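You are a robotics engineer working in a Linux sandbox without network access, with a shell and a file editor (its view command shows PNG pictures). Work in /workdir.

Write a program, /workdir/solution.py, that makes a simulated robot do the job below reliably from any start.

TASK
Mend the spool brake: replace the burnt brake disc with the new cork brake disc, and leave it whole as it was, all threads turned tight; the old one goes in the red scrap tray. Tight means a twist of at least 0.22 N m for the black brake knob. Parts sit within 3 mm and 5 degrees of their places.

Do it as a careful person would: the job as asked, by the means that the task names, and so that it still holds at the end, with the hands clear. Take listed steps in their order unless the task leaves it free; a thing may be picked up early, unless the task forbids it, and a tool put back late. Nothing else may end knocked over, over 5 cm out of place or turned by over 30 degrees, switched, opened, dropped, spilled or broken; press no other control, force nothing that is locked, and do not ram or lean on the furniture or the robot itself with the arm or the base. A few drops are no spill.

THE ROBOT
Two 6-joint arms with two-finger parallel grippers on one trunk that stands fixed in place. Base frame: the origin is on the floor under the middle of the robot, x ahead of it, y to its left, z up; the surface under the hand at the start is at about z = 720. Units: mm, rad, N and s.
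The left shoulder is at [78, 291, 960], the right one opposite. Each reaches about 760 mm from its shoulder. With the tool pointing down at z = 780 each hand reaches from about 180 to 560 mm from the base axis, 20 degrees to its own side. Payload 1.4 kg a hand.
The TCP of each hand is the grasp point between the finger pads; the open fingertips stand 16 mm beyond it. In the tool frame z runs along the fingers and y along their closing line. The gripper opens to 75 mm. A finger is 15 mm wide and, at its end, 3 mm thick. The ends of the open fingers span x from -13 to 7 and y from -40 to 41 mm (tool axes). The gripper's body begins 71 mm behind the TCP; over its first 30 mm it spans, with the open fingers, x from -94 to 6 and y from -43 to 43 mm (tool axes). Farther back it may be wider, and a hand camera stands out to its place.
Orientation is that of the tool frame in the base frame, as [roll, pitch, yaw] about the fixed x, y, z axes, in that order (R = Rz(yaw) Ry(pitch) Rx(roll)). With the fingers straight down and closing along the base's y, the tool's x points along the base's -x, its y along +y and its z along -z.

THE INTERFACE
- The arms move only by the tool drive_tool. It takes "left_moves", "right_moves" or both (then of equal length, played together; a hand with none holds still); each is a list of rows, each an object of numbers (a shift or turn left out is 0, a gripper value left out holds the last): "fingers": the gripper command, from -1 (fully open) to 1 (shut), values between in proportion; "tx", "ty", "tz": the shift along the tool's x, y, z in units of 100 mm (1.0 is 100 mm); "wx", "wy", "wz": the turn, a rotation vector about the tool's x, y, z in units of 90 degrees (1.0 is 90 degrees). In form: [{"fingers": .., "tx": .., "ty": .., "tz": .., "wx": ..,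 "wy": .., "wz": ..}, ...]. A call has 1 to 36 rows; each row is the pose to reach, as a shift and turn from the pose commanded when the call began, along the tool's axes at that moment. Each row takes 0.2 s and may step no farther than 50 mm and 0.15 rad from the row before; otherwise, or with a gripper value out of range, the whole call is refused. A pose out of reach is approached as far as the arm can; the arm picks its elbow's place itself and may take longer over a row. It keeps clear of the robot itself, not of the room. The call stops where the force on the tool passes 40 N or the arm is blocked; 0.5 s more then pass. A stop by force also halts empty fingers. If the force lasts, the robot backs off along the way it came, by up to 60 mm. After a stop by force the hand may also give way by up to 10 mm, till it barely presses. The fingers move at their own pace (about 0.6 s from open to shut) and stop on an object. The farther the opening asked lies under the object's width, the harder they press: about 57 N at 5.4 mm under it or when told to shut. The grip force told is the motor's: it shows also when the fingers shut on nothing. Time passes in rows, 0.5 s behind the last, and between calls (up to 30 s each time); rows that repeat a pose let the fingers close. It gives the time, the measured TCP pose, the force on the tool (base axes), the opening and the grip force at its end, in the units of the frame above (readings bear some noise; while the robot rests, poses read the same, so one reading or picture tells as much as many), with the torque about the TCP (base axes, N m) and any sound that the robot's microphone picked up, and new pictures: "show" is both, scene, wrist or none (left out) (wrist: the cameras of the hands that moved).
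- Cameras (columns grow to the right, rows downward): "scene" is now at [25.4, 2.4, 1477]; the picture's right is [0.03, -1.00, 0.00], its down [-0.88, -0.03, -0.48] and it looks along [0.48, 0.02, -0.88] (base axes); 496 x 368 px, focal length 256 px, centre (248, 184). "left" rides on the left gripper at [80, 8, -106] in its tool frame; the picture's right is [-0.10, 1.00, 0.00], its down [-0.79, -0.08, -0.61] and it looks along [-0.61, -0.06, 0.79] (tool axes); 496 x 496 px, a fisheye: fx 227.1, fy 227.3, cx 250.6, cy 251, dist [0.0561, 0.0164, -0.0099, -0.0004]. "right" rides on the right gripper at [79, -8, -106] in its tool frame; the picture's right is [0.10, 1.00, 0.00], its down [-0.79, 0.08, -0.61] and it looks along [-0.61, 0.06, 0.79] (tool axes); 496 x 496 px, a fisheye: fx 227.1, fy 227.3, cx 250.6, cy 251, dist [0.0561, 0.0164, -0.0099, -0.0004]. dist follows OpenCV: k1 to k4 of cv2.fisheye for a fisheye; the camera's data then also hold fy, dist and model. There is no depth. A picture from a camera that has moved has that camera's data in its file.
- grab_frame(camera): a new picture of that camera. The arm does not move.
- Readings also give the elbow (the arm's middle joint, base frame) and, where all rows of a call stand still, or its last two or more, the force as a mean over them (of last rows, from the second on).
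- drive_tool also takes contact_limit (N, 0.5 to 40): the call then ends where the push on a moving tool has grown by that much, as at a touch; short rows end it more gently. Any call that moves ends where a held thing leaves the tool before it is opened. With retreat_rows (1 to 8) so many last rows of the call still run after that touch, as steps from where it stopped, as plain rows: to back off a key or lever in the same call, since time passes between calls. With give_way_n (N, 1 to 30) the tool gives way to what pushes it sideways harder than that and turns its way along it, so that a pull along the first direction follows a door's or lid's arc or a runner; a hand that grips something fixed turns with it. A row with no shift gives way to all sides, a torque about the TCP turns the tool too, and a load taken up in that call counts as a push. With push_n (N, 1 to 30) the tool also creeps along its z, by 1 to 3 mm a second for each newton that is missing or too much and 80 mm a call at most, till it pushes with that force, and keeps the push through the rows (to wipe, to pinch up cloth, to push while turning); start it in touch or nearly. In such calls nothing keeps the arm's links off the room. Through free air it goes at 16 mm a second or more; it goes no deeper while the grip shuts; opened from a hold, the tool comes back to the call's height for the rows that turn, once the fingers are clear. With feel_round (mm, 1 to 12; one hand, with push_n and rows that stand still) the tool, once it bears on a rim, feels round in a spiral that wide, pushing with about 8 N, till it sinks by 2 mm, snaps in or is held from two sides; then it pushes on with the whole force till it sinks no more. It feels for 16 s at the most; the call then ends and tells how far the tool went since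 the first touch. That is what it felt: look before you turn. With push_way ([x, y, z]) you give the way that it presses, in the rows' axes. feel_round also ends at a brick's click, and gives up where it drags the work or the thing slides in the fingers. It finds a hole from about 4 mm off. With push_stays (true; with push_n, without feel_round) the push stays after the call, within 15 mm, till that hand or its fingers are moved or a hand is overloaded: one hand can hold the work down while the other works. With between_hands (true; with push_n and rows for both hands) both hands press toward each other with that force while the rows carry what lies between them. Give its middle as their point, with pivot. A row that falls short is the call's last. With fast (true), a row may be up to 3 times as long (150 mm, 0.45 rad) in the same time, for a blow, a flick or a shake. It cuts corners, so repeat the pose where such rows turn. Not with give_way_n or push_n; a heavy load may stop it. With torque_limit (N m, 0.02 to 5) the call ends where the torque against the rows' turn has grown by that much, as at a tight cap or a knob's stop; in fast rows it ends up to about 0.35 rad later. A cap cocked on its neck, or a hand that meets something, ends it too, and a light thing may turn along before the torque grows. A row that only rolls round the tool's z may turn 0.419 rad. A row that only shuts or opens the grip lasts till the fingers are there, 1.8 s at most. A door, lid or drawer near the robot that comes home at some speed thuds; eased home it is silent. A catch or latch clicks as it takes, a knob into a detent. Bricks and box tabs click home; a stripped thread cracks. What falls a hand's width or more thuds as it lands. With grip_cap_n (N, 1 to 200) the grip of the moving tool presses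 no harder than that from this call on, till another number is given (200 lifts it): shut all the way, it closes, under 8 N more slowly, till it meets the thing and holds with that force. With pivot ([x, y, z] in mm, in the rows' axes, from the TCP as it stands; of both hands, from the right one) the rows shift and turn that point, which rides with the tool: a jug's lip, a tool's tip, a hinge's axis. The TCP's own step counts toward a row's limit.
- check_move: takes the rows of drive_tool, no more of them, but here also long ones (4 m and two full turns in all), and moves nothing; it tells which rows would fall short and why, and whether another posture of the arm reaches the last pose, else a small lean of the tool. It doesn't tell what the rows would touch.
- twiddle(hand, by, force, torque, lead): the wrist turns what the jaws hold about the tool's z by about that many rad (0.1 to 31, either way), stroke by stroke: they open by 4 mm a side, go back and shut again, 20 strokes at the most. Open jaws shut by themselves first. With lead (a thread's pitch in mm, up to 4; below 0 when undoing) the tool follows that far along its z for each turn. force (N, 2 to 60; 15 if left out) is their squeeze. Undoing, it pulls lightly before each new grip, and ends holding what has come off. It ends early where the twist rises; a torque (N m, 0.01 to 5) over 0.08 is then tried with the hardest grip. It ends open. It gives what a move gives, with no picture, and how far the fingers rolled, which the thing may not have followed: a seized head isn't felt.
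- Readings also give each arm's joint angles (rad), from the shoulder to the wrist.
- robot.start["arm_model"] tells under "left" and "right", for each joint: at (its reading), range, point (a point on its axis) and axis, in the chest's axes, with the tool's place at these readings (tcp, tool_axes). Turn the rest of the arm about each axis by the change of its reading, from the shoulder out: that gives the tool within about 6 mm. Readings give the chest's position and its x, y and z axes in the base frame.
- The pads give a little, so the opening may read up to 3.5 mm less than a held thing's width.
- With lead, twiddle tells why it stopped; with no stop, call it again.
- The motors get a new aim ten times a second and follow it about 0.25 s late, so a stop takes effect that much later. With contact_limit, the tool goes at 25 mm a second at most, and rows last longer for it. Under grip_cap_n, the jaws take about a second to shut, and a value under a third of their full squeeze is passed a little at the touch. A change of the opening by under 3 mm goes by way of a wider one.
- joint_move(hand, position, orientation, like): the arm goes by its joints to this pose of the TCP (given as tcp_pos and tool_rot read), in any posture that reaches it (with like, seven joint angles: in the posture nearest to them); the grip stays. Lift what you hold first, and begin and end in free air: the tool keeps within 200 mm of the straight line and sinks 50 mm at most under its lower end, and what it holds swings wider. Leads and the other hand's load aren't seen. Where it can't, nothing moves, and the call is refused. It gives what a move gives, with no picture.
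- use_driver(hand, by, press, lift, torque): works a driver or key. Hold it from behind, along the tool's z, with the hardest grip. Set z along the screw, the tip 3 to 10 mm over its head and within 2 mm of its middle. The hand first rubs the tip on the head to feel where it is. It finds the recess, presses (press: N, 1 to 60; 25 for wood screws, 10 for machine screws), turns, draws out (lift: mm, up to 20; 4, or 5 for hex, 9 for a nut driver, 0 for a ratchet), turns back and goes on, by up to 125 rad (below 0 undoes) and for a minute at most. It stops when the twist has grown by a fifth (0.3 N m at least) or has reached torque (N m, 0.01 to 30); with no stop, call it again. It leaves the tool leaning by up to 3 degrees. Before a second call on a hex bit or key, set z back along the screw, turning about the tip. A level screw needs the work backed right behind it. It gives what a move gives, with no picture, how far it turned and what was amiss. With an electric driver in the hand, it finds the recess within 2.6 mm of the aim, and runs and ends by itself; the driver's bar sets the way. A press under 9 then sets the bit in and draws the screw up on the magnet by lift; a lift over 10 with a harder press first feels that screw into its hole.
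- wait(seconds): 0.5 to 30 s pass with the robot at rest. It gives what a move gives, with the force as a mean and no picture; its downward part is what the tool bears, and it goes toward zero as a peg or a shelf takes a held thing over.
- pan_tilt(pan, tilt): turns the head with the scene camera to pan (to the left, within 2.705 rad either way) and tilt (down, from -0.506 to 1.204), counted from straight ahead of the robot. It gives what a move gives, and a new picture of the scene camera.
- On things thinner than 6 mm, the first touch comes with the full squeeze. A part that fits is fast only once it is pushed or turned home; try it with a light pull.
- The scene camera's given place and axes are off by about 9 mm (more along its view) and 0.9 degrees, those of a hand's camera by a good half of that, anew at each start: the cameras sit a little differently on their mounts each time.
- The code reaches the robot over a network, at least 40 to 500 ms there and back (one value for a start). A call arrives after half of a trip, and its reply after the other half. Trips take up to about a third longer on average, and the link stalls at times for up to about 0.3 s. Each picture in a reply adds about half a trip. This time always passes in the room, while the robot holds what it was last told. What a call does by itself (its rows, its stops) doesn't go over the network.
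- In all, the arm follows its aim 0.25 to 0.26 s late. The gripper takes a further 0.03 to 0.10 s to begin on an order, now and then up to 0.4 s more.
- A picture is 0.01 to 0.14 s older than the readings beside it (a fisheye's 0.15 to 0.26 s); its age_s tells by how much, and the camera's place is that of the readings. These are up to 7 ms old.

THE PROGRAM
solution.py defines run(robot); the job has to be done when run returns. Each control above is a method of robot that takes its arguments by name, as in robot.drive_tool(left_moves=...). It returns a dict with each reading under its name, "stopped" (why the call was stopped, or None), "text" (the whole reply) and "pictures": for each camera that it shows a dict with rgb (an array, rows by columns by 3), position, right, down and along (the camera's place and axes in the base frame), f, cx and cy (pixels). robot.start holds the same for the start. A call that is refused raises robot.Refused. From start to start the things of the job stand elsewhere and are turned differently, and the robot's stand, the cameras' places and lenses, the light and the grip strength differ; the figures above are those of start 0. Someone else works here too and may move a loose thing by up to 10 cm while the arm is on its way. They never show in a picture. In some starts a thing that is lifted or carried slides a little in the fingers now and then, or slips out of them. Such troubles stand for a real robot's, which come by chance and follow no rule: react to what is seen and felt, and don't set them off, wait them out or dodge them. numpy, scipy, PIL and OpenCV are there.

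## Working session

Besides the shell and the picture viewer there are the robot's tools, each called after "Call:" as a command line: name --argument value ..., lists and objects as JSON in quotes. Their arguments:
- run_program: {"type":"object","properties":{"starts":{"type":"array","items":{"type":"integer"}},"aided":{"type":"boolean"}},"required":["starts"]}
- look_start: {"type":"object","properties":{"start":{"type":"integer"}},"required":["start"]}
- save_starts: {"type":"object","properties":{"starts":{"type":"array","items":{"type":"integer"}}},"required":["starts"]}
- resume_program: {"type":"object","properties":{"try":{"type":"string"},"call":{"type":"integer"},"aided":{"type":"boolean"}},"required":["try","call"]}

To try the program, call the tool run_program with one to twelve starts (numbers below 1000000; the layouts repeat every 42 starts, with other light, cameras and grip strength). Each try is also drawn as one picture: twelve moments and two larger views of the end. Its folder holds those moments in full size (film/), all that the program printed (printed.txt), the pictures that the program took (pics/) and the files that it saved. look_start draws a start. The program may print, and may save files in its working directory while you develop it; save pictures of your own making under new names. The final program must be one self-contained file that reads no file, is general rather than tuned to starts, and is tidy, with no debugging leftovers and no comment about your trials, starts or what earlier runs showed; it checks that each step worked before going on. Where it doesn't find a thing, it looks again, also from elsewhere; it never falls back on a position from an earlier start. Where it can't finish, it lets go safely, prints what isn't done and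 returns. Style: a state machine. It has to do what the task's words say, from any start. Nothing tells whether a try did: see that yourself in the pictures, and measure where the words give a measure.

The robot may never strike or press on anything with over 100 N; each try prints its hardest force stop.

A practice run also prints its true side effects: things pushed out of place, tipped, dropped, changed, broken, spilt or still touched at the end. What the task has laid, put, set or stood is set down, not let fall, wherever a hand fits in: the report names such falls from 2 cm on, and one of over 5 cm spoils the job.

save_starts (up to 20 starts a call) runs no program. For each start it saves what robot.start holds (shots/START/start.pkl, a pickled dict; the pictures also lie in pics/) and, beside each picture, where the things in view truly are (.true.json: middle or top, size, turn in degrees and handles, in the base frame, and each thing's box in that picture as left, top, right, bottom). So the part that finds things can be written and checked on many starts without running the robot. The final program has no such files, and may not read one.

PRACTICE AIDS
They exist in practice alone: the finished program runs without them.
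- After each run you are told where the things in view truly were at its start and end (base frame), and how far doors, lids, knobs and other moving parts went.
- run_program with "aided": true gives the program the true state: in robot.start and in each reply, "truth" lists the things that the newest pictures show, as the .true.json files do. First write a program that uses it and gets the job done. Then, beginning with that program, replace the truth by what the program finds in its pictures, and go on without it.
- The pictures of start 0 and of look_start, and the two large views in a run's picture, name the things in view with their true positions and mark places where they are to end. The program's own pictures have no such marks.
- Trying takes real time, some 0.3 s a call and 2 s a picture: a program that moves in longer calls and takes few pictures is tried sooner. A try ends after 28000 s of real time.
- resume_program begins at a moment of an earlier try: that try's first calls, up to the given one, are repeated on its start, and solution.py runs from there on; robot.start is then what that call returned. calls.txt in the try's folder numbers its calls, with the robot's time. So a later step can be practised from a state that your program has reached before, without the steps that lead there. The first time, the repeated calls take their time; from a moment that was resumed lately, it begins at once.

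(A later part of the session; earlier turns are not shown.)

Call:
run_program --starts '[2184,2185,2186,2187,2188,2189,2190,2191,2192,2193,2194,2195]'

```text
start 2184: the program ran to its end; ended at 695 s after 229 calls; force stops 0; side effects: none; picture: runs/059_start2184/film.png
truly, at the start (base frame, mm): orange spindle stand middle [416.0, -6.0, 761.0], turned -130.0 degrees; new cork brake disc middle [339.0, 273.0, 745.0], turned -89.0 degrees; grey spool hub middle [416.0, -6.0, 762.0], turned -130.0 degrees; red spring bush middle [416.0, -6.0, 786.0], turned -130.0 degrees; black brake knob middle [416.0, -6.0, 804.0], turned -130.0 degrees; brake scrap top [429.0, -202.0, 724.0], turned -93.0 degrees; peg board middle [365.0, 231.0, 735.0], turned -89.0 degrees; red scrap tray middle [429.0, -202.0, 735.0], turned -93.0 degrees; blue work t-shirt middle [382.0, -442.0, 768.0]; spool brake leaflet middle [680.0, -71.0, 853.0], turned -100.0 degrees; grey laundry tray middle [360.0, -450.0, 750.0], turned 180.0 degrees
truly, at the end (base frame, mm): orange spindle stand middle [416.0, -5.0, 761.0], turned -131.0 degrees; grey spool hub middle [416.0, -6.0, 762.0], turned -130.0 degrees; red spring bush middle [416.0, -6.0, 786.0], turned -130.0 degrees; black brake knob middle [416.0, -5.0, 804.0], turned -71.0 degrees; burnt brake disc middle [427.0, -200.0, 727.0], turned -155.0 degrees; brake scrap top [428.0, -200.0, 724.0], turned -93.0 degrees; blue work t-shirt middle [382.0, -442.0, 768.0]; folded blue t-shirt middle [377.0, 518.0, 749.0], turned -89.0 degrees; folded blue t-shirt middle [382.0, 522.0, 729.0], turned -91.0 degrees; grey laundry tray middle [360.0, -450.0, 750.0], turned 180.0 degrees; peg board middle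 [365.0, 231.0, 735.0], turned -89.0 degrees; red scrap tray middle [428.0, -200.0, 735.0], turned -93.0 degrees

start 2185: the program ran to its end; ended at 771 s after 243 calls; force stops 0; side effects: none; picture: runs/059_start2185/film.png
truly, at the start (base frame, mm): orange spindle stand middle [416.0, -15.0, 761.0], turned -98.0 degrees; new cork brake disc middle [432.0, 216.0, 745.0], turned -91.0 degrees; grey spool hub middle [416.0, -15.0, 762.0], turned -98.0 degrees; red spring bush middle [416.0, -15.0, 786.0], turned -98.0 degrees; black brake knob middle [416.0, -15.0, 804.0], turned -98.0 degrees; brake scrap top [421.0, -221.0, 724.0], turned -97.0 degrees; red scrap tray middle [421.0, -221.0, 735.0], turned -97.0 degrees; peg board middle [456.0, 172.0, 735.0], turned -91.0 degrees; blue work t-shirt middle [482.0, -442.0, 768.0]; grey laundry tray middle [460.0, -450.0, 750.0], turned 180.0 degrees; folded blue t-shirt middle [477.0, 518.0, 749.0], turned -89.0 degrees; folded blue t-shirt middle [482.0, 522.0, 729.0], turned -91.0 degrees
truly, at the end (base frame, mm): orange spindle stand middle [416.0, -15.0, 761.0], turned -98.0 degrees; grey spool hub middle [416.0, -15.0, 762.0], turned -97.0 degrees; red spring bush middle [416.0, -15.0, 786.0], turned -97.0 degrees; black brake knob middle [416.0, -15.0, 804.0], turned -38.0 degrees; burnt brake disc middle [422.0, -219.0, 727.0], turned -124.0 degrees; brake scrap top [420.0, -217.0, 724.0], turned -97.0 degrees; blue work t-shirt middle [482.0, -442.0, 768.0]; grey laundry tray middle [460.0, -450.0, 750.0], turned 180.0 degrees; folded blue t-shirt middle [477.0, 518.0, 749.0], turned -89.0 degrees; folded blue t-shirt middle [482.0, 522.0, 729.0], turned -91.0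 degrees; red scrap tray middle [420.0, -217.0, 735.0], turned -97.0 degrees

start 2186: the program ran to its end; ended at 695 s after 236 calls; force stops 0; side effects: none; picture: runs/059_start2186/film.png
truly, at the start (base frame, mm): orange spindle stand middle [418.0, -90.0, 761.0], turned -85.0 degrees; new cork brake disc middle [434.0, 151.0, 745.0], turned -91.0 degrees; grey spool hub middle [418.0, -90.0, 762.0], turned -85.0 degrees; red spring bush middle [418.0, -90.0, 786.0], turned -85.0 degrees; black brake knob middle [418.0, -90.0, 804.0], turned -85.0 degrees; brake scrap top [473.0, -280.0, 724.0], turned -58.0 degrees; red scrap tray middle [473.0, -280.0, 735.0], turned -58.0 degrees; peg board middle [458.0, 107.0, 735.0], turned -91.0 degrees; blue work t-shirt middle [482.0, -542.0, 768.0]; grey laundry tray middle [460.0, -550.0, 750.0], turned 180.0 degrees
truly, at the end (base frame, mm): orange spindle stand middle [418.0, -90.0, 761.0], turned -85.0 degrees; new cork brake disc middle [418.0, -90.0, 741.0], turned -130.0 degrees; grey spool hub middle [418.0, -90.0, 762.0], turned -86.0 degrees; red spring bush middle [417.0, -90.0, 786.0], turned -86.0 degrees; black brake knob middle [418.0, -90.0, 804.0], turned -32.0 degrees; burnt brake disc middle [475.0, -272.0, 727.0], turned -114.0 degrees; brake scrap top [473.0, -272.0, 724.0], turned -59.0 degrees; blue work t-shirt middle [482.0, -542.0, 768.0]; grey laundry tray middle [460.0, -550.0, 750.0], turned 180.0 degrees; folded blue t-shirt middle [477.0, 418.0, 749.0], turned -89.0 degrees; folded blue t-shirt middle [482.0, 422.0, 729.0], turned -91.0 degrees; red scrap tray middle [473.0, -272.0, 735.0], turned -59.0 degrees

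start 2187: the program ran to its end; ended at 722 s after 241 calls; force stops 0; side effects: none; picture: runs/059_start2187/film.png
truly, at the start (base frame, mm): orange spindle stand middle [480.0, -98.0, 761.0], turned -52.0 degrees; new cork brake disc middle [452.0, 181.0, 745.0], turned -93.0 degrees; grey spool hub middle [480.0, -98.0, 762.0], turned -52.0 degrees; red spring bush middle [480.0, -98.0, 786.0], turned -52.0 degrees; black brake knob middle [480.0, -98.0, 804.0], turned -52.0 degrees; brake scrap top [467.0, -321.0, 724.0], turned -79.0 degrees; red scrap tray middle [467.0, -321.0, 735.0], turned -79.0 degrees; peg board middle [475.0, 137.0, 735.0], turned -93.0 degrees; blue work t-shirt middle [532.0, -542.0, 768.0]; grey laundry tray middle [510.0, -550.0, 750.0], turned 180.0 degrees; folded blue t-shirt middle [527.0, 417.0, 749.0], turned -89.0 degrees; folded blue t-shirt middle [532.0, 422.0, 729.0], turned -91.0 degrees
truly, at the end (base frame, mm): orange spindle stand middle [480.0, -98.0, 761.0], turned -52.0 degrees; new cork brake disc middle [480.0, -98.0, 741.0], turned -174.0 degrees; grey spool hub middle [480.0, -98.0, 762.0], turned -51.0 degrees; red spring bush middle [480.0, -98.0, 786.0], turned -51.0 degrees; black brake knob middle [480.0, -98.0, 804.0], turned 7.0 degrees; burnt brake disc middle [467.0, -322.0, 727.0], turned -80.0 degrees; brake scrap top [467.0, -320.0, 724.0], turned -79.0 degrees; blue work t-shirt middle [532.0, -542.0, 768.0]; grey laundry tray middle [510.0, -550.0, 750.0], turned 180.0 degrees; red scrap tray middle [467.0, -320.0, 735.0], turned -79.0 degrees; folded blue t-shirt middle [527.0, 417.0, 749.0], turned -89.0 degrees; folded blue t-shirt middle [532.0, 422.0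, 729.0], turned -91.0 degrees

start 2188: the program ran to its end; ended at 777 s after 245 calls; force stops 0; side effects: none; picture: runs/059_start2188/film.png
truly, at the start (base frame, mm): orange spindle stand middle [467.0, -103.0, 761.0], turned -91.0 degrees; new cork brake disc middle [371.0, 197.0, 745.0], turned -95.0 degrees; grey spool hub middle [467.0, -103.0, 762.0], turned -91.0 degrees; red spring bush middle [467.0, -103.0, 786.0], turned -91.0 degrees; black brake knob middle [467.0, -103.0, 804.0], turned -91.0 degrees; brake scrap top [418.0, -285.0, 724.0], turned -82.0 degrees; peg board middle [393.0, 152.0, 735.0], turned -95.0 degrees; red scrap tray middle [418.0, -285.0, 735.0], turned -82.0 degrees; blue work t-shirt middle [382.0, -492.0, 768.0]; grey laundry tray middle [360.0, -500.0, 750.0], turned 180.0 degrees; spool brake leaflet middle [683.0, 41.0, 853.0], turned -82.0 degrees
truly, at the end (base frame, mm): orange spindle stand middle [467.0, -103.0, 761.0], turned -91.0 degrees; new cork brake disc middle [467.0, -103.0, 741.0], turned -124.0 degrees; grey spool hub middle [467.0, -103.0, 762.0], turned -91.0 degrees; red spring bush middle [467.0, -103.0, 786.0], turned -91.0 degrees; black brake knob middle [467.0, -103.0, 804.0], turned -37.0 degrees; burnt brake disc middle [422.0, -286.0, 727.0], turned -117.0 degrees; brake scrap top [419.0, -285.0, 724.0], turned -82.0 degrees; blue work t-shirt middle [382.0, -492.0, 768.0]; folded blue t-shirt middle [377.0, 468.0, 749.0], turned -89.0 degrees; grey laundry tray middle [360.0, -500.0, 750.0], turned 180.0 degrees; folded blue t-shirt middle [382.0, 472.0, 729.0], turned -91.0 degrees; red scrap tray middle [419.0, -285.0, 735.0], turned -82.0 degrees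; peg board middle [393.0, 152.0, 735.0], turned -95.0 degrees

start 2189: the program ran to its end; ended at 777 s after 231 calls; force stops 0; side effects: none; picture: runs/059_start2189/film.png
truly, at the start (base frame, mm): orange spindle stand middle [402.0, -81.0, 761.0], turned -52.0 degrees; new cork brake disc middle [355.0, 175.0, 745.0], turned -91.0 degrees; grey spool hub middle [402.0, -81.0, 762.0], turned -52.0 degrees; red spring bush middle [402.0, -81.0, 786.0], turned -52.0 degrees; black brake knob middle [402.0, -81.0, 804.0], turned -52.0 degrees; brake scrap top [520.0, -312.0, 724.0], turned -74.0 degrees; peg board middle [379.0, 131.0, 735.0], turned -91.0 degrees; red scrap tray middle [520.0, -312.0, 735.0], turned -74.0 degrees; blue work t-shirt middle [432.0, -542.0, 768.0]; grey laundry tray middle [410.0, -550.0, 750.0], turned 180.0 degrees; folded blue t-shirt middle [427.0, 418.0, 749.0], turned -89.0 degrees
truly, at the end (base frame, mm): orange spindle stand middle [402.0, -81.0, 761.0], turned -52.0 degrees; new cork brake disc middle [403.0, -81.0, 741.0], turned -118.0 degrees; grey spool hub middle [403.0, -81.0, 762.0], turned -45.0 degrees; red spring bush middle [403.0, -81.0, 786.0], turned -45.0 degrees; black brake knob middle [402.0, -81.0, 804.0], turned 11.0 degrees; burnt brake disc middle [522.0, -319.0, 727.0], turned -86.0 degrees; brake scrap top [520.0, -321.0, 724.0], turned -74.0 degrees; blue work t-shirt middle [432.0, -542.0, 768.0]; folded blue t-shirt middle [427.0, 418.0, 749.0], turned -89.0 degrees; grey laundry tray middle [410.0, -550.0, 750.0], turned 180.0 degrees; folded blue t-shirt middle [432.0, 422.0, 729.0], turned -91.0 degrees; red scrap tray middle [520.0, -321.0, 735.0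], turned -74.0 degrees

start 2190: the program ran to its end; ended at 704 s after 233 calls; force stops 0; side effects: none; picture: runs/059_start2190/film.png
truly, at the start (base frame, mm): orange spindle stand middle [455.0, -86.0, 761.0], turned -109.0 degrees; new cork brake disc middle [409.0, 225.0, 745.0], turned -86.0 degrees; grey spool hub middle [455.0, -86.0, 762.0], turned -109.0 degrees; red spring bush middle [455.0, -86.0, 786.0], turned -109.0 degrees; black brake knob middle [455.0, -86.0, 804.0], turned -109.0 degrees; brake scrap top [464.0, -272.0, 724.0], turned -91.0 degrees; peg board middle [437.0, 183.0, 735.0], turned -86.0 degrees; red scrap tray middle [464.0, -272.0, 735.0], turned -91.0 degrees; blue work t-shirt middle [432.0, -492.0, 768.0]; grey laundry tray middle [410.0, -500.0, 750.0], turned 180.0 degrees; folded blue t-shirt middle [427.0, 468.0, 749.0], turned -89.0 degrees; spool brake leaflet middle [721.0, 25.0, 853.0], turned -89.0 degrees; folded blue t-shirt middle [432.0, 472.0, 729.0], turned -91.0 degrees
truly, at the end (base frame, mm): orange spindle stand middle [455.0, -86.0, 761.0], turned -109.0 degrees; new cork brake disc middle [455.0, -86.0, 741.0], turned -119.0 degrees; grey spool hub middle [455.0, -86.0, 762.0], turned -108.0 degrees; black brake knob middle [455.0, -86.0, 804.0], turned -67.0 degrees; burnt brake disc middle [466.0, -273.0, 727.0], turned -134.0 degrees; brake scrap top [464.0, -273.0, 724.0], turned -91.0 degrees; blue work t-shirt middle [432.0, -492.0, 768.0]; folded blue t-shirt middle [427.0, 468.0, 749.0], turned -89.0 degrees; grey laundry tray middle [410.0, -500.0, 750.0], turned 180.0 degrees; folded blue t-shirt middle [432.0, 472.0, 729.0], turned -91.0 degrees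; red scrap tray middle [464.0, -273.0, 735.0], turned -91.0 degrees; peg board middle [437.0, 183.0, 735.0], turned -86.0 degrees

start 2191: the program ran to its end; ended at 748 s after 264 calls; force stops 0; side effects: none; picture: runs/059_start2191/film.png
truly, at the start (base frame, mm): orange spindle stand middle [349.0, -138.0, 761.0], turned -49.0 degrees; new cork brake disc middle [300.0, 122.0, 745.0], turned -88.0 degrees; grey spool hub middle [349.0, -138.0, 762.0], turned -49.0 degrees; red spring bush middle [349.0, -138.0, 786.0], turned -49.0 degrees; black brake knob middle [349.0, -138.0, 804.0], turned -49.0 degrees; brake scrap top [291.0, -396.0, 724.0], turned -92.0 degrees; peg board middle [326.0, 80.0, 735.0], turned -88.0 degrees; red scrap tray middle [291.0, -396.0, 735.0], turned -92.0 degrees; spool brake leaflet middle [615.0, -123.0, 853.0], turned -82.0 degrees; blue work t-shirt middle [333.0, -592.0, 768.0]; grey laundry tray middle [310.0, -600.0, 750.0], turned 180.0 degrees; folded blue t-shirt middle [326.0, 368.0, 749.0], turned -89.0 degrees; folded blue t-shirt middle [332.0, 372.0, 729.0], turned -91.0 degrees
truly, at the end (base frame, mm): orange spindle stand middle [349.0, -138.0, 761.0], turned -49.0 degrees; new cork brake disc middle [349.0, -138.0, 741.0], turned -119.0 degrees; grey spool hub middle [349.0, -138.0, 762.0], turned -49.0 degrees; black brake knob middle [349.0, -138.0, 804.0], turned -9.0 degrees; burnt brake disc middle [292.0, -387.0, 727.0], turned -101.0 degrees; brake scrap top [296.0, -388.0, 724.0], turned -92.0 degrees; blue work t-shirt middle [333.0, -592.0, 768.0]; grey laundry tray middle [310.0, -600.0, 750.0], turned 180.0 degrees; folded blue t-shirt middle [326.0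, 368.0, 749.0], turned -89.0 degrees; red scrap tray middle [296.0, -388.0, 735.0], turned -92.0 degrees; folded blue t-shirt middle [332.0, 372.0, 729.0], turned -91.0 degrees; red towel middle [599.0, -632.0, 735.0]

start 2192: the program ran to its end; ended at 752 s after 232 calls; force stops 0; side effects: none; picture: runs/059_start2192/film.png
truly, at the start (base frame, mm): orange spindle stand middle [522.0, 24.0, 761.0], turned -73.0 degrees; new cork brake disc middle [400.0, 268.0, 745.0], turned -92.0 degrees; grey spool hub middle [522.0, 24.0, 762.0], turned -73.0 degrees; red spring bush middle [522.0, 24.0, 786.0], turned -73.0 degrees; black brake knob middle [522.0, 24.0, 804.0], turned -73.0 degrees; brake scrap top [398.0, -220.0, 724.0], turned -108.0 degrees; red scrap tray middle [398.0, -220.0, 735.0], turned -108.0 degrees; peg board middle [424.0, 224.0, 735.0], turned -92.0 degrees; blue work t-shirt middle [482.0, -442.0, 768.0]; grey laundry tray middle [460.0, -450.0, 750.0], turned 180.0 degrees
truly, at the end (base frame, mm): orange spindle stand middle [521.0, 24.0, 761.0], turned -73.0 degrees; grey spool hub middle [520.0, 24.0, 762.0], turned -74.0 degrees; red spring bush middle [521.0, 24.0, 786.0], turned -75.0 degrees; black brake knob middle [521.0, 24.0, 804.0], turned 0.0 degrees; burnt brake disc middle [408.0, -229.0, 727.0], turned -96.0 degrees; brake scrap top [401.0, -228.0, 724.0], turned -108.0 degrees; blue work t-shirt middle [482.0, -442.0, 768.0]; grey laundry tray middle [460.0, -450.0, 750.0], turned 180.0 degrees; folded blue t-shirt middle [477.0, 518.0, 749.0], turned -89.0 degrees; folded blue t-shirt middle [482.0, 522.0, 729.0], turned -91.0 degrees; red scrap tray middle [401.0, -228.0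, 735.0], turned -108.0 degrees; peg board middle [424.0, 224.0, 735.0], turned -92.0 degrees

start 2193: the program ran to its end; ended at 751 s after 242 calls; force stops 0; side effects: none; picture: runs/059_start2193/film.png
truly, at the start (base frame, mm): orange spindle stand middle [246.0, -76.0, 761.0], turned -65.0 degrees; new cork brake disc middle [272.0, 203.0, 745.0], turned -101.0 degrees; grey spool hub middle [246.0, -76.0, 762.0], turned -65.0 degrees; red spring bush middle [246.0, -76.0, 786.0], turned -65.0 degrees; black brake knob middle [246.0, -76.0, 804.0], turned -65.0 degrees; brake scrap top [248.0, -291.0, 724.0], turned -87.0 degrees; peg board middle [288.0, 156.0, 735.0], turned -101.0 degrees; red scrap tray middle [248.0, -291.0, 735.0], turned -87.0 degrees; blue work t-shirt middle [332.0, -492.0, 768.0]; grey laundry tray middle [310.0, -500.0, 750.0], turned 180.0 degrees; spool brake leaflet middle [641.0, -12.0, 853.0], turned -92.0 degrees
truly, at the end (base frame, mm): orange spindle stand middle [246.0, -77.0, 761.0], turned -65.0 degrees; grey spool hub middle [246.0, -76.0, 762.0], turned -62.0 degrees; red spring bush middle [246.0, -77.0, 786.0], turned -66.0 degrees; black brake knob middle [246.0, -77.0, 804.0], turned -13.0 degrees; burnt brake disc middle [251.0, -302.0, 727.0], turned -109.0 degrees; brake scrap top [248.0, -300.0, 724.0], turned -87.0 degrees; blue work t-shirt middle [332.0, -492.0, 768.0]; folded blue t-shirt middle [327.0, 468.0, 749.0], turned -89.0 degrees; grey laundry tray middle [310.0, -500.0, 750.0], turned 180.0 degrees; folded blue t-shirt middle [332.0, 472.0, 729.0], turned -91.0 degrees; red scrap tray middle [248.0, -300.0, 735.0], turned -87.0 degrees; peg board middle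 [288.0, 156.0, 735.0], turned -101.0 degrees; red towel middle [599.0, -532.0, 735.0]

start 2194: the program ran to its end; ended at 706 s after 243 calls; force stops 0; side effects: none; picture: runs/059_start2194/film.png
truly, at the start (base frame, mm): orange spindle stand middle [363.0, -107.0, 761.0], turned -97.0 degrees; new cork brake disc middle [305.0, 149.0, 745.0], turned -84.0 degrees; grey spool hub middle [363.0, -107.0, 762.0], turned -97.0 degrees; red spring bush middle [363.0, -107.0, 786.0], turned -97.0 degrees; black brake knob middle [363.0, -107.0, 804.0], turned -97.0 degrees; brake scrap top [255.0, -296.0, 724.0], turned -94.0 degrees; peg board middle [334.0, 109.0, 735.0], turned -84.0 degrees; red scrap tray middle [255.0, -296.0, 735.0], turned -94.0 degrees; blue work t-shirt middle [332.0, -542.0, 768.0]; grey laundry tray middle [310.0, -550.0, 750.0], turned 180.0 degrees; spool brake leaflet middle [651.0, -49.0, 853.0], turned -89.0 degrees; red towel middle [598.0, -582.0, 735.0]; folded blue t-shirt middle [327.0, 418.0, 749.0], turned -89.0 degrees
truly, at the end (base frame, mm): orange spindle stand middle [363.0, -108.0, 761.0], turned -97.0 degrees; new cork brake disc middle [362.0, -108.0, 741.0], turned -107.0 degrees; grey spool hub middle [362.0, -108.0, 762.0], turned -96.0 degrees; red spring bush middle [363.0, -108.0, 786.0], turned -97.0 degrees; black brake knob middle [363.0, -108.0, 804.0], turned -35.0 degrees; burnt brake disc middle [251.0, -300.0, 727.0], turned 169.0 degrees; brake scrap top [247.0, -301.0, 724.0], turned -95.0 degrees; blue work t-shirt middle [332.0, -542.0, 768.0]; folded blue t-shirt middle [327.0, 418.0, 749.0], turned -89.0 degrees; grey laundry tray middle [310.0, -550.0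, 750.0], turned 180.0 degrees; folded blue t-shirt middle [332.0, 422.0, 729.0], turned -91.0 degrees; red scrap tray middle [247.0, -301.0, 735.0], turned -95.0 degrees; red towel middle [598.0, -582.0, 735.0]

start 2195: the program ran to its end; ended at 786 s after 229 calls; force stops 0; side effects: none; picture: runs/059_start2195/film.png
truly, at the start (base frame, mm): orange spindle stand middle [470.0, -10.0, 761.0], turned -113.0 degrees; new cork brake disc middle [380.0, 283.0, 745.0], turned -88.0 degrees; grey spool hub middle [470.0, -10.0, 762.0], turned -113.0 degrees; red spring bush middle [470.0, -10.0, 786.0], turned -113.0 degrees; black brake knob middle [470.0, -10.0, 804.0], turned -113.0 degrees; brake scrap top [440.0, -204.0, 724.0], turned -89.0 degrees; peg board middle [406.0, 240.0, 735.0], turned -88.0 degrees; red scrap tray middle [440.0, -204.0, 735.0], turned -89.0 degrees; folded blue t-shirt middle [427.0, 518.0, 749.0], turned -89.0 degrees; blue work t-shirt middle [432.0, -442.0, 768.0]; folded blue t-shirt middle [432.0, 522.0, 729.0], turned -91.0 degrees; grey laundry tray middle [410.0, -450.0, 750.0], turned 180.0 degrees; spool brake leaflet middle [719.0, -15.0, 853.0], turned -93.0 degrees
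truly, at the end (base frame, mm): orange spindle stand middle [470.0, -11.0, 761.0], turned -113.0 degrees; grey spool hub middle [470.0, -11.0, 762.0], turned -112.0 degrees; red spring bush middle [470.0, -11.0, 786.0], turned -113.0 degrees; black brake knob middle [470.0, -11.0, 804.0], turned -13.0 degrees; burnt brake disc middle [442.0, -203.0, 727.0], turned -134.0 degrees; brake scrap top [440.0, -203.0, 724.0], turned -89.0 degrees; blue work t-shirt middle [432.0, -442.0, 768.0]; folded blue t-shirt middle [427.0, 518.0, 749.0], turned -89.0 degrees; grey laundry tray middle [410.0, -450.0, 750.0], turned 180.0 degrees; folded blue t-shirt middle [432.0, 522.0, 729.0], turned -91.0 degrees; peg board middle [406.0, 240.0, 735.0], turned -88.0 degrees; red scrap tray middle [440.0, -203.0, 735.0], turned -89.0 degrees
```

```bash
cd /workdir; for d in runs/059_start*; do echo "$d: $(cat $d/printed.txt | head -3)"; done; ls runs/059_start2184 runs/059_start2184/film; ls runs/059_start2184/pics | tail -4; tail -8 runs/059_start2184/calls.txt | cut -c1-300; cat dev/mont.py
```

```text
runs/059_start2184: 
runs/059_start2185: 
runs/059_start2186: 
runs/059_start2187: 
runs/059_start2188: 
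runs/059_start2189: 
runs/059_start2190: 
runs/059_start2191: 
runs/059_start2192: 
runs/059_start2193: 
runs/059_start2194: 
runs/059_start2195: 
runs/059_start2184:
calls.txt
film
film.png
pics
printed.txt
solution.py

runs/059_start2184/film:
00_0s.png
01_20s.png
02_51s.png
03_97s.png
04_130s.png
05_165s.png
06_214s.png
07_270s.png
08_343s.png
09_474s.png
10_590s.png
11_695s.png
215_left.json
215_left.png
273_left.json
273_left.png
222 681.4 s drive_tool
223 682.7 s drive_tool
224 684.0 s drive_tool
225 685.3 s drive_tool
226 686.6 s drive_tool
227 687.6 s drive_tool
228 689.5 s drive_tool
229 695.3 s drive_tool
import sys
from PIL import Image, ImageDraw
# usage: mont.py cols scale [crop l,t,r,b|-] files...
cols=int(sys.argv[1]); sc=float(sys.argv[2]); crop=sys.argv[3]; fs=sys.argv[4:]
ims=[Image.open(f).convert('RGB') for f in fs]
if crop!='-': ims=[i.crop(tuple(map(int,crop.split(',')))) for i in ims]
ims=[i.resize((int(i.width*sc),int(i.height*sc)),Image.LANCZOS) for i in ims]
w=max(i.width for i in ims);h=max(i.height for i in ims)
W=Image.new('RGB',(w*cols,h*((len(ims)+cols-1)//cols)))
for k,i in enumerate(ims):
    ImageDraw.Draw(i).text((3,3),'/'.join(fs[k].split('/')[-3:]).replace('pics/',''),fill=(0,255,0))
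    W.paste(i,((k%cols)*w,(k//cols)*h))
W.save('/workdir/dev/m.png')
```

View /workdir/runs/059_start2184/film.png

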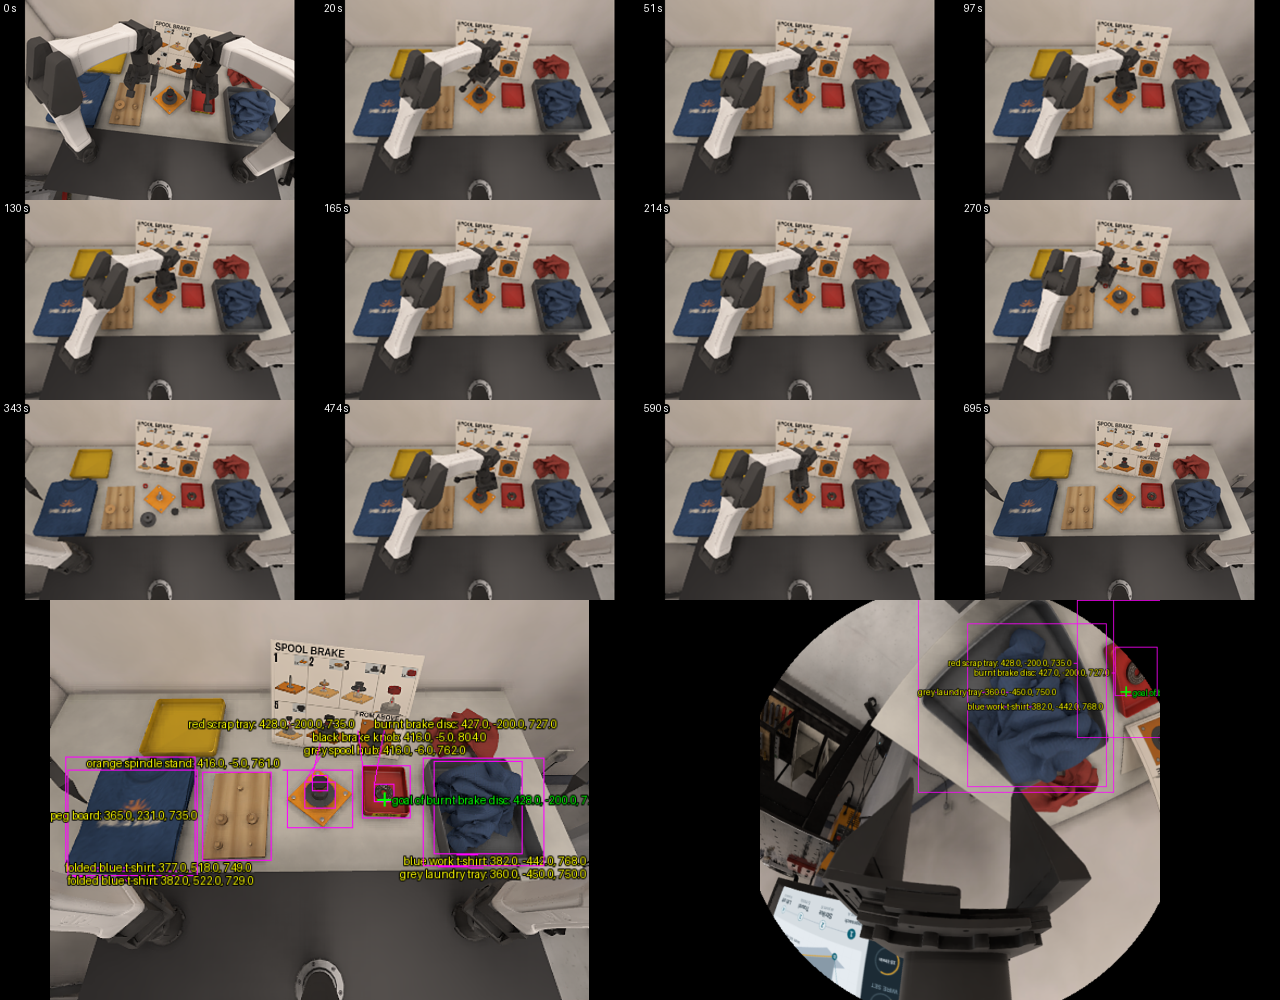

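Call:
run_program --starts '[2196,2197,2198,2199,2200,2201,2202,2203,2204,2205,2206,2207]'

```text
start 2196: the program ran to its end; ended at 667 s after 228 calls; force stops 0; side effects: none; picture: runs/060_start2196/film.png
truly, at the start (base frame, mm): orange spindle stand middle [419.0, 199.0, 761.0], turned -9.0 degrees; new cork brake disc middle [209.0, 398.0, 745.0], turned -42.0 degrees; grey spool hub middle [419.0, 199.0, 762.0], turned -9.0 degrees; red spring bush middle [419.0, 199.0, 786.0], turned -9.0 degrees; black brake knob middle [419.0, 199.0, 804.0], turned -9.0 degrees; brake scrap top [615.0, 88.0, 724.0], turned -33.0 degrees; peg board middle [257.0, 388.0, 735.0], turned -42.0 degrees; folded blue t-shirt middle [77.0, 597.0, 749.0], turned -44.0 degrees; folded blue t-shirt middle [78.0, 604.0, 729.0], turned -46.0 degrees; spool brake leaflet middle [672.0, 445.0, 853.0], turned -52.0 degrees; red scrap tray middle [615.0, 88.0, 735.0], turned -33.0 degrees; yellow tray middle [343.0, 767.0, 735.0], turned -135.0 degrees
truly, at the end (base frame, mm): orange spindle stand middle [419.0, 199.0, 761.0], turned -9.0 degrees; grey spool hub middle [419.0, 199.0, 762.0], turned -9.0 degrees; red spring bush middle [419.0, 199.0, 786.0], turned -9.0 degrees; black brake knob middle [419.0, 199.0, 804.0], turned 64.0 degrees; burnt brake disc middle [617.0, 86.0, 727.0], turned -27.0 degrees; brake scrap top [614.0, 88.0, 724.0], turned -33.0 degrees; peg board middle [257.0, 388.0, 735.0], turned -42.0 degrees; folded blue t-shirt middle [77.0, 597.0, 749.0], turned -44.0 degrees; folded blue t-shirt middle [78.0, 604.0, 729.0], turned -46.0 degrees; yellow tray middle [343.0, 767.0, 735.0], turned -135.0 degrees

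start 2197: the program ran to its end; ended at 689 s after 234 calls; force stops 0; side effects: none; picture: runs/060_start2197/film.png
truly, at the start (base frame, mm): orange spindle stand middle [428.0, -10.0, 761.0], turned -56.0 degrees; new cork brake disc middle [374.0, 274.0, 745.0], turned -100.0 degrees; grey spool hub middle [428.0, -10.0, 762.0], turned -56.0 degrees; red spring bush middle [428.0, -10.0, 786.0], turned -56.0 degrees; black brake knob middle [428.0, -10.0, 804.0], turned -56.0 degrees; brake scrap top [478.0, -239.0, 724.0], turned -89.0 degrees; red scrap tray middle [478.0, -239.0, 735.0], turned -89.0 degrees; peg board middle [391.0, 228.0, 735.0], turned -100.0 degrees; blue work t-shirt middle [432.0, -442.0, 768.0]; grey laundry tray middle [410.0, -450.0, 750.0], turned 180.0 degrees; spool brake leaflet middle [723.0, -63.0, 853.0], turned -94.0 degrees
truly, at the end (base frame, mm): orange spindle stand middle [429.0, -9.0, 761.0], turned -57.0 degrees; grey spool hub middle [429.0, -9.0, 762.0], turned -57.0 degrees; red spring bush middle [428.0, -9.0, 786.0], turned -58.0 degrees; black brake knob middle [429.0, -9.0, 804.0], turned 3.0 degrees; burnt brake disc middle [479.0, -240.0, 727.0], turned -88.0 degrees; brake scrap top [478.0, -239.0, 724.0], turned -89.0 degrees; blue work t-shirt middle [432.0, -442.0, 768.0]; folded blue t-shirt middle [427.0, 518.0, 749.0], turned -89.0 degrees; grey laundry tray middle [410.0, -450.0, 750.0], turned 180.0 degrees; folded blue t-shirt middle [432.0, 522.0, 729.0], turned -91.0 degrees; peg board middle [391.0, 228.0, 735.0], turned -100.0 degrees; red scrap tray middle [478.0, -239.0, 735.0], turned -89.0 degrees

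start 2198: the program ran to its end; ended at 741 s after 227 calls; force stops 0; side effects: none; picture: runs/060_start2198/film.png
truly, at the start (base frame, mm): orange spindle stand middle [365.0, -142.0, 761.0], turned -95.0 degrees; new cork brake disc middle [247.0, 111.0, 745.0], turned -89.0 degrees; grey spool hub middle [365.0, -142.0, 762.0], turned -95.0 degrees; red spring bush middle [365.0, -142.0, 786.0], turned -95.0 degrees; black brake knob middle [365.0, -142.0, 804.0], turned -95.0 degrees; brake scrap top [251.0, -333.0, 724.0], turned -97.0 degrees; peg board middle [273.0, 69.0, 735.0], turned -89.0 degrees; red scrap tray middle [251.0, -333.0, 735.0], turned -97.0 degrees; spool brake leaflet middle [623.0, -122.0, 853.0], turned -98.0 degrees; blue work t-shirt middle [332.0, -592.0, 768.0]; folded blue t-shirt middle [327.0, 368.0, 749.0], turned -89.0 degrees; grey laundry tray middle [310.0, -600.0, 750.0], turned 180.0 degrees; folded blue t-shirt middle [332.0, 372.0, 729.0], turned -91.0 degrees
truly, at the end (base frame, mm): orange spindle stand middle [365.0, -143.0, 761.0], turned -95.0 degrees; new cork brake disc middle [365.0, -143.0, 741.0], turned -129.0 degrees; grey spool hub middle [365.0, -143.0, 762.0], turned -95.0 degrees; red spring bush middle [365.0, -143.0, 786.0], turned -95.0 degrees; black brake knob middle [365.0, -143.0, 804.0], turned -46.0 degrees; burnt brake disc middle [255.0, -327.0, 727.0], turned 169.0 degrees; brake scrap top [259.0, -329.0, 724.0], turned -97.0 degrees; blue work t-shirt middle [332.0, -592.0, 768.0]; folded blue t-shirt middle [327.0, 368.0, 749.0], turned -89.0 degrees; grey laundry tray middle [310.0, -600.0, 750.0], turned 180.0 degrees; folded blue t-shirt middle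 [332.0, 372.0, 729.0], turned -91.0 degrees; red scrap tray middle [259.0, -329.0, 735.0], turned -97.0 degrees; red towel middle [598.0, -632.0, 735.0]

start 2199: the program ran to its end; ended at 654 s after 224 calls; force stops 0; side effects: none; picture: runs/060_start2199/film.png
truly, at the start (base frame, mm): orange spindle stand middle [452.0, 207.0, 761.0], turned -44.0 degrees; new cork brake disc middle [214.0, 393.0, 745.0], turned -42.0 degrees; grey spool hub middle [452.0, 207.0, 762.0], turned -44.0 degrees; red spring bush middle [452.0, 207.0, 786.0], turned -44.0 degrees; black brake knob middle [452.0, 207.0, 804.0], turned -44.0 degrees; brake scrap top [603.0, 75.0, 724.0], turned -62.0 degrees; peg board middle [262.0, 383.0, 735.0], turned -42.0 degrees; red scrap tray middle [603.0, 75.0, 735.0], turned -62.0 degrees; spool brake leaflet middle [687.0, 394.0, 853.0], turned -43.0 degrees
truly, at the end (base frame, mm): orange spindle stand middle [452.0, 207.0, 761.0], turned -44.0 degrees; grey spool hub middle [452.0, 207.0, 762.0], turned -39.0 degrees; red spring bush middle [452.0, 207.0, 786.0], turned -45.0 degrees; black brake knob middle [452.0, 207.0, 804.0], turned 22.0 degrees; burnt brake disc middle [600.0, 72.0, 727.0], turned -53.0 degrees; brake scrap top [603.0, 74.0, 724.0], turned -62.0 degrees; peg board middle [262.0, 383.0, 735.0], turned -42.0 degrees; folded blue t-shirt middle [77.0, 597.0, 749.0], turned -44.0 degrees; folded blue t-shirt middle [78.0, 604.0, 729.0], turned -46.0 degrees; yellow tray middle [343.0, 767.0, 735.0], turned -135.0 degrees

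start 2200: the program ran to its end; ended at 711 s after 231 calls; force stops 0; side effects: none; picture: runs/060_start2200/film.png
truly, at the start (base frame, mm): orange spindle stand middle [405.0, -87.0, 761.0], turned -115.0 degrees; new cork brake disc middle [298.0, 182.0, 745.0], turned -89.0 degrees; grey spool hub middle [405.0, -87.0, 762.0], turned -115.0 degrees; red spring bush middle [405.0, -87.0, 786.0], turned -115.0 degrees; black brake knob middle [405.0, -87.0, 804.0], turned -115.0 degrees; brake scrap top [300.0, -333.0, 724.0], turned -88.0 degrees; peg board middle [324.0, 140.0, 735.0], turned -89.0 degrees; red scrap tray middle [300.0, -333.0, 735.0], turned -88.0 degrees; folded blue t-shirt middle [377.0, 418.0, 749.0], turned -89.0 degrees; blue work t-shirt middle [382.0, -542.0, 768.0]; spool brake leaflet middle [694.0, -88.0, 853.0], turned -105.0 degrees
truly, at the end (base frame, mm): orange spindle stand middle [404.0, -87.0, 761.0], turned -115.0 degrees; new cork brake disc middle [404.0, -87.0, 741.0], turned -121.0 degrees; grey spool hub middle [405.0, -87.0, 762.0], turned -115.0 degrees; black brake knob middle [404.0, -87.0, 804.0], turned -66.0 degrees; burnt brake disc middle [301.0, -329.0, 727.0], turned -154.0 degrees; brake scrap top [301.0, -329.0, 724.0], turned -88.0 degrees; blue work t-shirt middle [382.0, -542.0, 768.0]; folded blue t-shirt middle [377.0, 418.0, 749.0], turned -89.0 degrees; grey laundry tray middle [360.0, -550.0, 750.0], turned 180.0 degrees; folded blue t-shirt middle [382.0, 422.0, 729.0], turned -91.0 degrees; red scrap tray middle [301.0, -329.0, 735.0], turned -88.0 degrees; peg board middle [324.0, 139.0, 735.0], turned -89.0 degrees

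start 2201: the program ran to its end; ended at 793 s after 240 calls; force stops 0; side effects: none; picture: runs/060_start2201/film.png
truly, at the start (base frame, mm): orange spindle stand middle [500.0, -134.0, 761.0], turned -112.0 degrees; new cork brake disc middle [450.0, 178.0, 745.0], turned -90.0 degrees; grey spool hub middle [500.0, -134.0, 762.0], turned -112.0 degrees; red spring bush middle [500.0, -134.0, 786.0], turned -112.0 degrees; black brake knob middle [500.0, -134.0, 804.0], turned -112.0 degrees; brake scrap top [404.0, -339.0, 724.0], turned -95.0 degrees; red scrap tray middle [404.0, -339.0, 735.0], turned -95.0 degrees; peg board middle [475.0, 135.0, 735.0], turned -90.0 degrees; blue work t-shirt middle [482.0, -542.0, 768.0]; grey laundry tray middle [460.0, -550.0, 750.0], turned 180.0 degrees; spool brake leaflet middle [737.0, -179.0, 853.0], turned -87.0 degrees
truly, at the end (base frame, mm): orange spindle stand middle [500.0, -134.0, 761.0], turned -112.0 degrees; new cork brake disc middle [500.0, -134.0, 741.0], turned -105.0 degrees; grey spool hub middle [500.0, -134.0, 762.0], turned -113.0 degrees; red spring bush middle [500.0, -134.0, 786.0], turned -113.0 degrees; black brake knob middle [500.0, -134.0, 804.0], turned -57.0 degrees; burnt brake disc middle [404.0, -338.0, 727.0], turned -140.0 degrees; brake scrap top [404.0, -339.0, 724.0], turned -95.0 degrees; blue work t-shirt middle [482.0, -542.0, 768.0]; grey laundry tray middle [460.0, -550.0, 750.0], turned 180.0 degrees; folded blue t-shirt middle [477.0, 418.0, 749.0], turned -89.0 degrees; folded blue t-shirt middle [482.0, 422.0, 729.0], turned -91.0 degrees; red scrap tray middle [404.0, -339.0, 735.0], turned -95.0 degrees

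start 2202: the program ran to its end; ended at 717 s after 229 calls; force stops 0; side effects: none; picture: runs/060_start2202/film.png
truly, at the start (base frame, mm): orange spindle stand middle [489.0, 27.0, 761.0], turned -62.0 degrees; new cork brake disc middle [360.0, 278.0, 745.0], turned -89.0 degrees; grey spool hub middle [489.0, 27.0, 762.0], turned -62.0 degrees; red spring bush middle [489.0, 27.0, 786.0], turned -62.0 degrees; black brake knob middle [489.0, 27.0, 804.0], turned -62.0 degrees; brake scrap top [363.0, -167.0, 724.0], turned -89.0 degrees; peg board middle [386.0, 236.0, 735.0], turned -89.0 degrees; red scrap tray middle [363.0, -167.0, 735.0], turned -89.0 degrees; folded blue t-shirt middle [427.0, 518.0, 749.0], turned -89.0 degrees; folded blue t-shirt middle [432.0, 522.0, 729.0], turned -91.0 degrees; blue work t-shirt middle [432.0, -442.0, 768.0]; grey laundry tray middle [410.0, -450.0, 750.0], turned 180.0 degrees
truly, at the end (base frame, mm): orange spindle stand middle [488.0, 29.0, 761.0], turned -61.0 degrees; grey spool hub middle [488.0, 30.0, 762.0], turned -60.0 degrees; red spring bush middle [488.0, 30.0, 786.0], turned -61.0 degrees; black brake knob middle [488.0, 29.0, 804.0], turned -75.0 degrees; burnt brake disc middle [370.0, -167.0, 727.0], turned -76.0 degrees; brake scrap top [363.0, -167.0, 724.0], turned -89.0 degrees; blue work t-shirt middle [432.0, -442.0, 768.0]; folded blue t-shirt middle [427.0, 518.0, 749.0], turned -89.0 degrees; grey laundry tray middle [410.0, -450.0, 750.0], turned 180.0 degrees; folded blue t-shirt middle [432.0, 522.0, 729.0], turned -91.0 degrees; peg board middle [386.0, 236.0, 735.0], turned -89.0 degrees; red scrap tray middle [363.0, -167.0, 735.0], turned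 -89.0 degrees

start 2203: the program ran to its end; ended at 753 s after 236 calls; force stops 0; side effects: none; picture: runs/060_start2203/film.png
truly, at the start (base frame, mm): orange spindle stand middle [368.0, -62.0, 761.0], turned -77.0 degrees; new cork brake disc middle [287.0, 184.0, 745.0], turned -90.0 degrees; grey spool hub middle [368.0, -62.0, 762.0], turned -77.0 degrees; red spring bush middle [368.0, -62.0, 786.0], turned -77.0 degrees; black brake knob middle [368.0, -62.0, 804.0], turned -77.0 degrees; brake scrap top [357.0, -262.0, 724.0], turned -117.0 degrees; peg board middle [312.0, 141.0, 735.0], turned -90.0 degrees; red scrap tray middle [357.0, -262.0, 735.0], turned -117.0 degrees; spool brake leaflet middle [620.0, -217.0, 853.0], turned -98.0 degrees; folded blue t-shirt middle [327.0, 418.0, 749.0], turned -89.0 degrees
truly, at the end (base frame, mm): orange spindle stand middle [369.0, -62.0, 761.0], turned -77.0 degrees; grey spool hub middle [369.0, -62.0, 762.0], turned -77.0 degrees; red spring bush middle [369.0, -63.0, 786.0], turned -89.0 degrees; black brake knob middle [369.0, -62.0, 804.0], turned -3.0 degrees; burnt brake disc middle [355.0, -262.0, 727.0], turned -106.0 degrees; brake scrap top [357.0, -262.0, 724.0], turned -117.0 degrees; blue work t-shirt middle [332.0, -542.0, 768.0]; folded blue t-shirt middle [327.0, 418.0, 749.0], turned -89.0 degrees; grey laundry tray middle [310.0, -550.0, 750.0], turned 180.0 degrees; folded blue t-shirt middle [332.0, 422.0, 729.0], turned -91.0 degrees; red scrap tray middle [357.0, -262.0, 735.0], turned -117.0 degrees; red towel middle [598.0, -582.0, 735.0]; peg board middle [312.0, 141.0, 735.0], turned -90.0 degrees

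start 2204: the program ran to its end; ended at 737 s after 236 calls; force stops 0; side effects: none; picture: runs/060_start2204/film.png
truly, at the start (base frame, mm): orange spindle stand middle [359.0, -96.0, 761.0], turned -51.0 degrees; new cork brake disc middle [321.0, 174.0, 745.0], turned -86.0 degrees; grey spool hub middle [359.0, -96.0, 762.0], turned -51.0 degrees; red spring bush middle [359.0, -96.0, 786.0], turned -51.0 degrees; black brake knob middle [359.0, -96.0, 804.0], turned -51.0 degrees; brake scrap top [322.0, -329.0, 724.0], turned -79.0 degrees; red scrap tray middle [322.0, -329.0, 735.0], turned -79.0 degrees; peg board middle [348.0, 133.0, 735.0], turned -86.0 degrees; spool brake leaflet middle [639.0, -189.0, 853.0], turned -81.0 degrees; blue work t-shirt middle [332.0, -542.0, 768.0]; grey laundry tray middle [310.0, -550.0, 750.0], turned 180.0 degrees
truly, at the end (base frame, mm): orange spindle stand middle [358.0, -96.0, 761.0], turned -51.0 degrees; new cork brake disc middle [359.0, -97.0, 741.0], turned -113.0 degrees; grey spool hub middle [358.0, -97.0, 762.0], turned -51.0 degrees; red spring bush middle [359.0, -97.0, 786.0], turned -92.0 degrees; black brake knob middle [358.0, -96.0, 804.0], turned -4.0 degrees; burnt brake disc middle [323.0, -320.0, 727.0], turned -89.0 degrees; brake scrap top [324.0, -320.0, 724.0], turned -79.0 degrees; blue work t-shirt middle [332.0, -542.0, 768.0]; folded blue t-shirt middle [327.0, 418.0, 749.0], turned -89.0 degrees; grey laundry tray middle [310.0, -550.0, 750.0], turned 180.0 degrees; folded blue t-shirt middle [332.0, 422.0, 729.0], turned -91.0 degrees; red scrap tray middle [324.0, -320.0, 735.0], turned -79.0 degrees; red towel middle [598.0, -582.0, 735.0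]

start 2205: the program ran to its end; ended at 751 s after 245 calls; force stops 0; side effects: none; picture: runs/060_start2205/film.png
truly, at the start (base frame, mm): orange spindle stand middle [322.0, 6.0, 761.0], turned -59.0 degrees; new cork brake disc middle [364.0, 259.0, 745.0], turned -95.0 degrees; grey spool hub middle [322.0, 6.0, 762.0], turned -59.0 degrees; red spring bush middle [322.0, 6.0, 786.0], turned -59.0 degrees; black brake knob middle [322.0, 6.0, 804.0], turned -59.0 degrees; brake scrap top [433.0, -219.0, 724.0], turned -83.0 degrees; peg board middle [385.0, 214.0, 735.0], turned -95.0 degrees; red scrap tray middle [433.0, -219.0, 735.0], turned -83.0 degrees; blue work t-shirt middle [382.0, -442.0, 768.0]; folded blue t-shirt middle [377.0, 518.0, 749.0], turned -89.0 degrees; spool brake leaflet middle [679.0, -83.0, 853.0], turned -101.0 degrees; grey laundry tray middle [360.0, -450.0, 750.0], turned 180.0 degrees; folded blue t-shirt middle [382.0, 522.0, 729.0], turned -91.0 degrees
truly, at the end (base frame, mm): orange spindle stand middle [321.0, 6.0, 761.0], turned -60.0 degrees; grey spool hub middle [321.0, 6.0, 762.0], turned -59.0 degrees; red spring bush middle [321.0, 6.0, 786.0], turned -62.0 degrees; black brake knob middle [321.0, 6.0, 804.0], turned -1.0 degrees; burnt brake disc middle [441.0, -225.0, 727.0], turned -97.0 degrees; brake scrap top [436.0, -229.0, 724.0], turned -83.0 degrees; blue work t-shirt middle [382.0, -442.0, 768.0]; folded blue t-shirt middle [377.0, 518.0, 749.0], turned -89.0 degrees; grey laundry tray middle [360.0, -450.0, 750.0], turned 180.0 degrees; folded blue t-shirt middle [382.0, 522.0, 729.0], turned -91.0 degrees; peg board middle [385.0, 214.0, 735.0], turned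 -95.0 degrees; red scrap tray middle [436.0, -229.0, 735.0], turned -83.0 degrees

start 2206: the program ran to its end; ended at 730 s after 253 calls; force stops 0; side effects: none; picture: runs/060_start2206/film.png
truly, at the start (base frame, mm): orange spindle stand middle [457.0, -32.0, 761.0], turned -128.0 degrees; new cork brake disc middle [424.0, 224.0, 745.0], turned -89.0 degrees; grey spool hub middle [457.0, -32.0, 762.0], turned -128.0 degrees; red spring bush middle [457.0, -32.0, 786.0], turned -128.0 degrees; black brake knob middle [457.0, -32.0, 804.0], turned -128.0 degrees; brake scrap top [444.0, -251.0, 724.0], turned -91.0 degrees; peg board middle [449.0, 182.0, 735.0], turned -89.0 degrees; red scrap tray middle [444.0, -251.0, 735.0], turned -91.0 degrees
truly, at the end (base frame, mm): orange spindle stand middle [457.0, -31.0, 761.0], turned -128.0 degrees; new cork brake disc middle [457.0, -31.0, 741.0], turned -116.0 degrees; grey spool hub middle [457.0, -32.0, 762.0], turned -129.0 degrees; red spring bush middle [457.0, -31.0, 786.0], turned -130.0 degrees; black brake knob middle [457.0, -31.0, 804.0], turned -79.0 degrees; burnt brake disc middle [444.0, -258.0, 727.0], turned -156.0 degrees; brake scrap top [446.0, -259.0, 724.0], turned -90.0 degrees; blue work t-shirt middle [482.0, -492.0, 768.0]; grey laundry tray middle [460.0, -500.0, 750.0], turned 180.0 degrees; folded blue t-shirt middle [477.0, 468.0, 749.0], turned -89.0 degrees; folded blue t-shirt middle [482.0, 472.0, 729.0], turned -91.0 degrees; red scrap tray middle [446.0, -259.0, 735.0], turned -90.0 degrees

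start 2207: the program ran to its end; ended at 785 s after 226 calls; force stops 0; side effects: none; picture: runs/060_start2207/film.png
truly, at the start (base frame, mm): orange spindle stand middle [355.0, -154.0, 761.0], turned -81.0 degrees; new cork brake disc middle [311.0, 141.0, 745.0], turned -89.0 degrees; grey spool hub middle [355.0, -154.0, 762.0], turned -81.0 degrees; red spring bush middle [355.0, -154.0, 786.0], turned -81.0 degrees; black brake knob middle [355.0, -154.0, 804.0], turned -81.0 degrees; brake scrap top [308.0, -337.0, 724.0], turned -97.0 degrees; red scrap tray middle [308.0, -337.0, 735.0], turned -97.0 degrees; peg board middle [337.0, 98.0, 735.0], turned -89.0 degrees; blue work t-shirt middle [333.0, -592.0, 768.0]; grey laundry tray middle [310.0, -600.0, 750.0], turned 180.0 degrees; spool brake leaflet middle [642.0, -112.0, 853.0], turned -81.0 degrees; folded blue t-shirt middle [326.0, 368.0, 749.0], turned -89.0 degrees
truly, at the end (base frame, mm): orange spindle stand middle [355.0, -154.0, 761.0], turned -81.0 degrees; new cork brake disc middle [354.0, -154.0, 741.0], turned -124.0 degrees; grey spool hub middle [355.0, -154.0, 762.0], turned -79.0 degrees; red spring bush middle [355.0, -154.0, 786.0], turned -81.0 degrees; black brake knob middle [355.0, -154.0, 804.0], turned -22.0 degrees; burnt brake disc middle [306.0, -344.0, 727.0], turned -115.0 degrees; brake scrap top [307.0, -346.0, 724.0], turned -97.0 degrees; blue work t-shirt middle [333.0, -592.0, 768.0]; grey laundry tray middle [310.0, -600.0, 750.0], turned 180.0 degrees; folded blue t-shirt middle [326.0, 368.0, 749.0], turned -89.0 degrees; folded blue t-shirt middle [332.0, 372.0, 729.0], turned -91.0 degrees; red scrap tray middle [307.0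, -346.0, 735.0], turned -97.0 degrees; red towel middle [599.0, -632.0, 735.0]
```

```bash
cd /workdir; cat runs/060_start*/printed.txt | head; tail -16 runs/060_start2202/calls.txt | cut -c1-200; echo; tail -14 runs/060_start2203/calls.txt | cut -c1-200
```

```text
214 678.6 s drive_tool
215 683.2 s drive_tool
216 686.3 s drive_tool
217 691.0 s drive_tool
218 694.1 s drive_tool
219 698.7 s drive_tool
220 700.5 s drive_tool
221 701.8 s drive_tool
222 703.1 s drive_tool
223 704.4 s drive_tool
224 705.6 s drive_tool
225 706.9 s drive_tool
226 708.2 s drive_tool
227 709.2 s drive_tool
228 711.1 s drive_tool
229 716.8 s drive_tool

223 721.8 s drive_tool
224 726.4 s drive_tool
225 729.5 s drive_tool
226 734.2 s drive_tool
227 736.2 s drive_tool
228 737.5 s drive_tool
229 738.8 s drive_tool
230 740.1 s drive_tool
231 741.4 s drive_tool
232 742.7 s drive_tool
233 744.0 s drive_tool
234 745.1 s drive_tool
235 747.0 s drive_tool
236 753.2 s drive_tool
```

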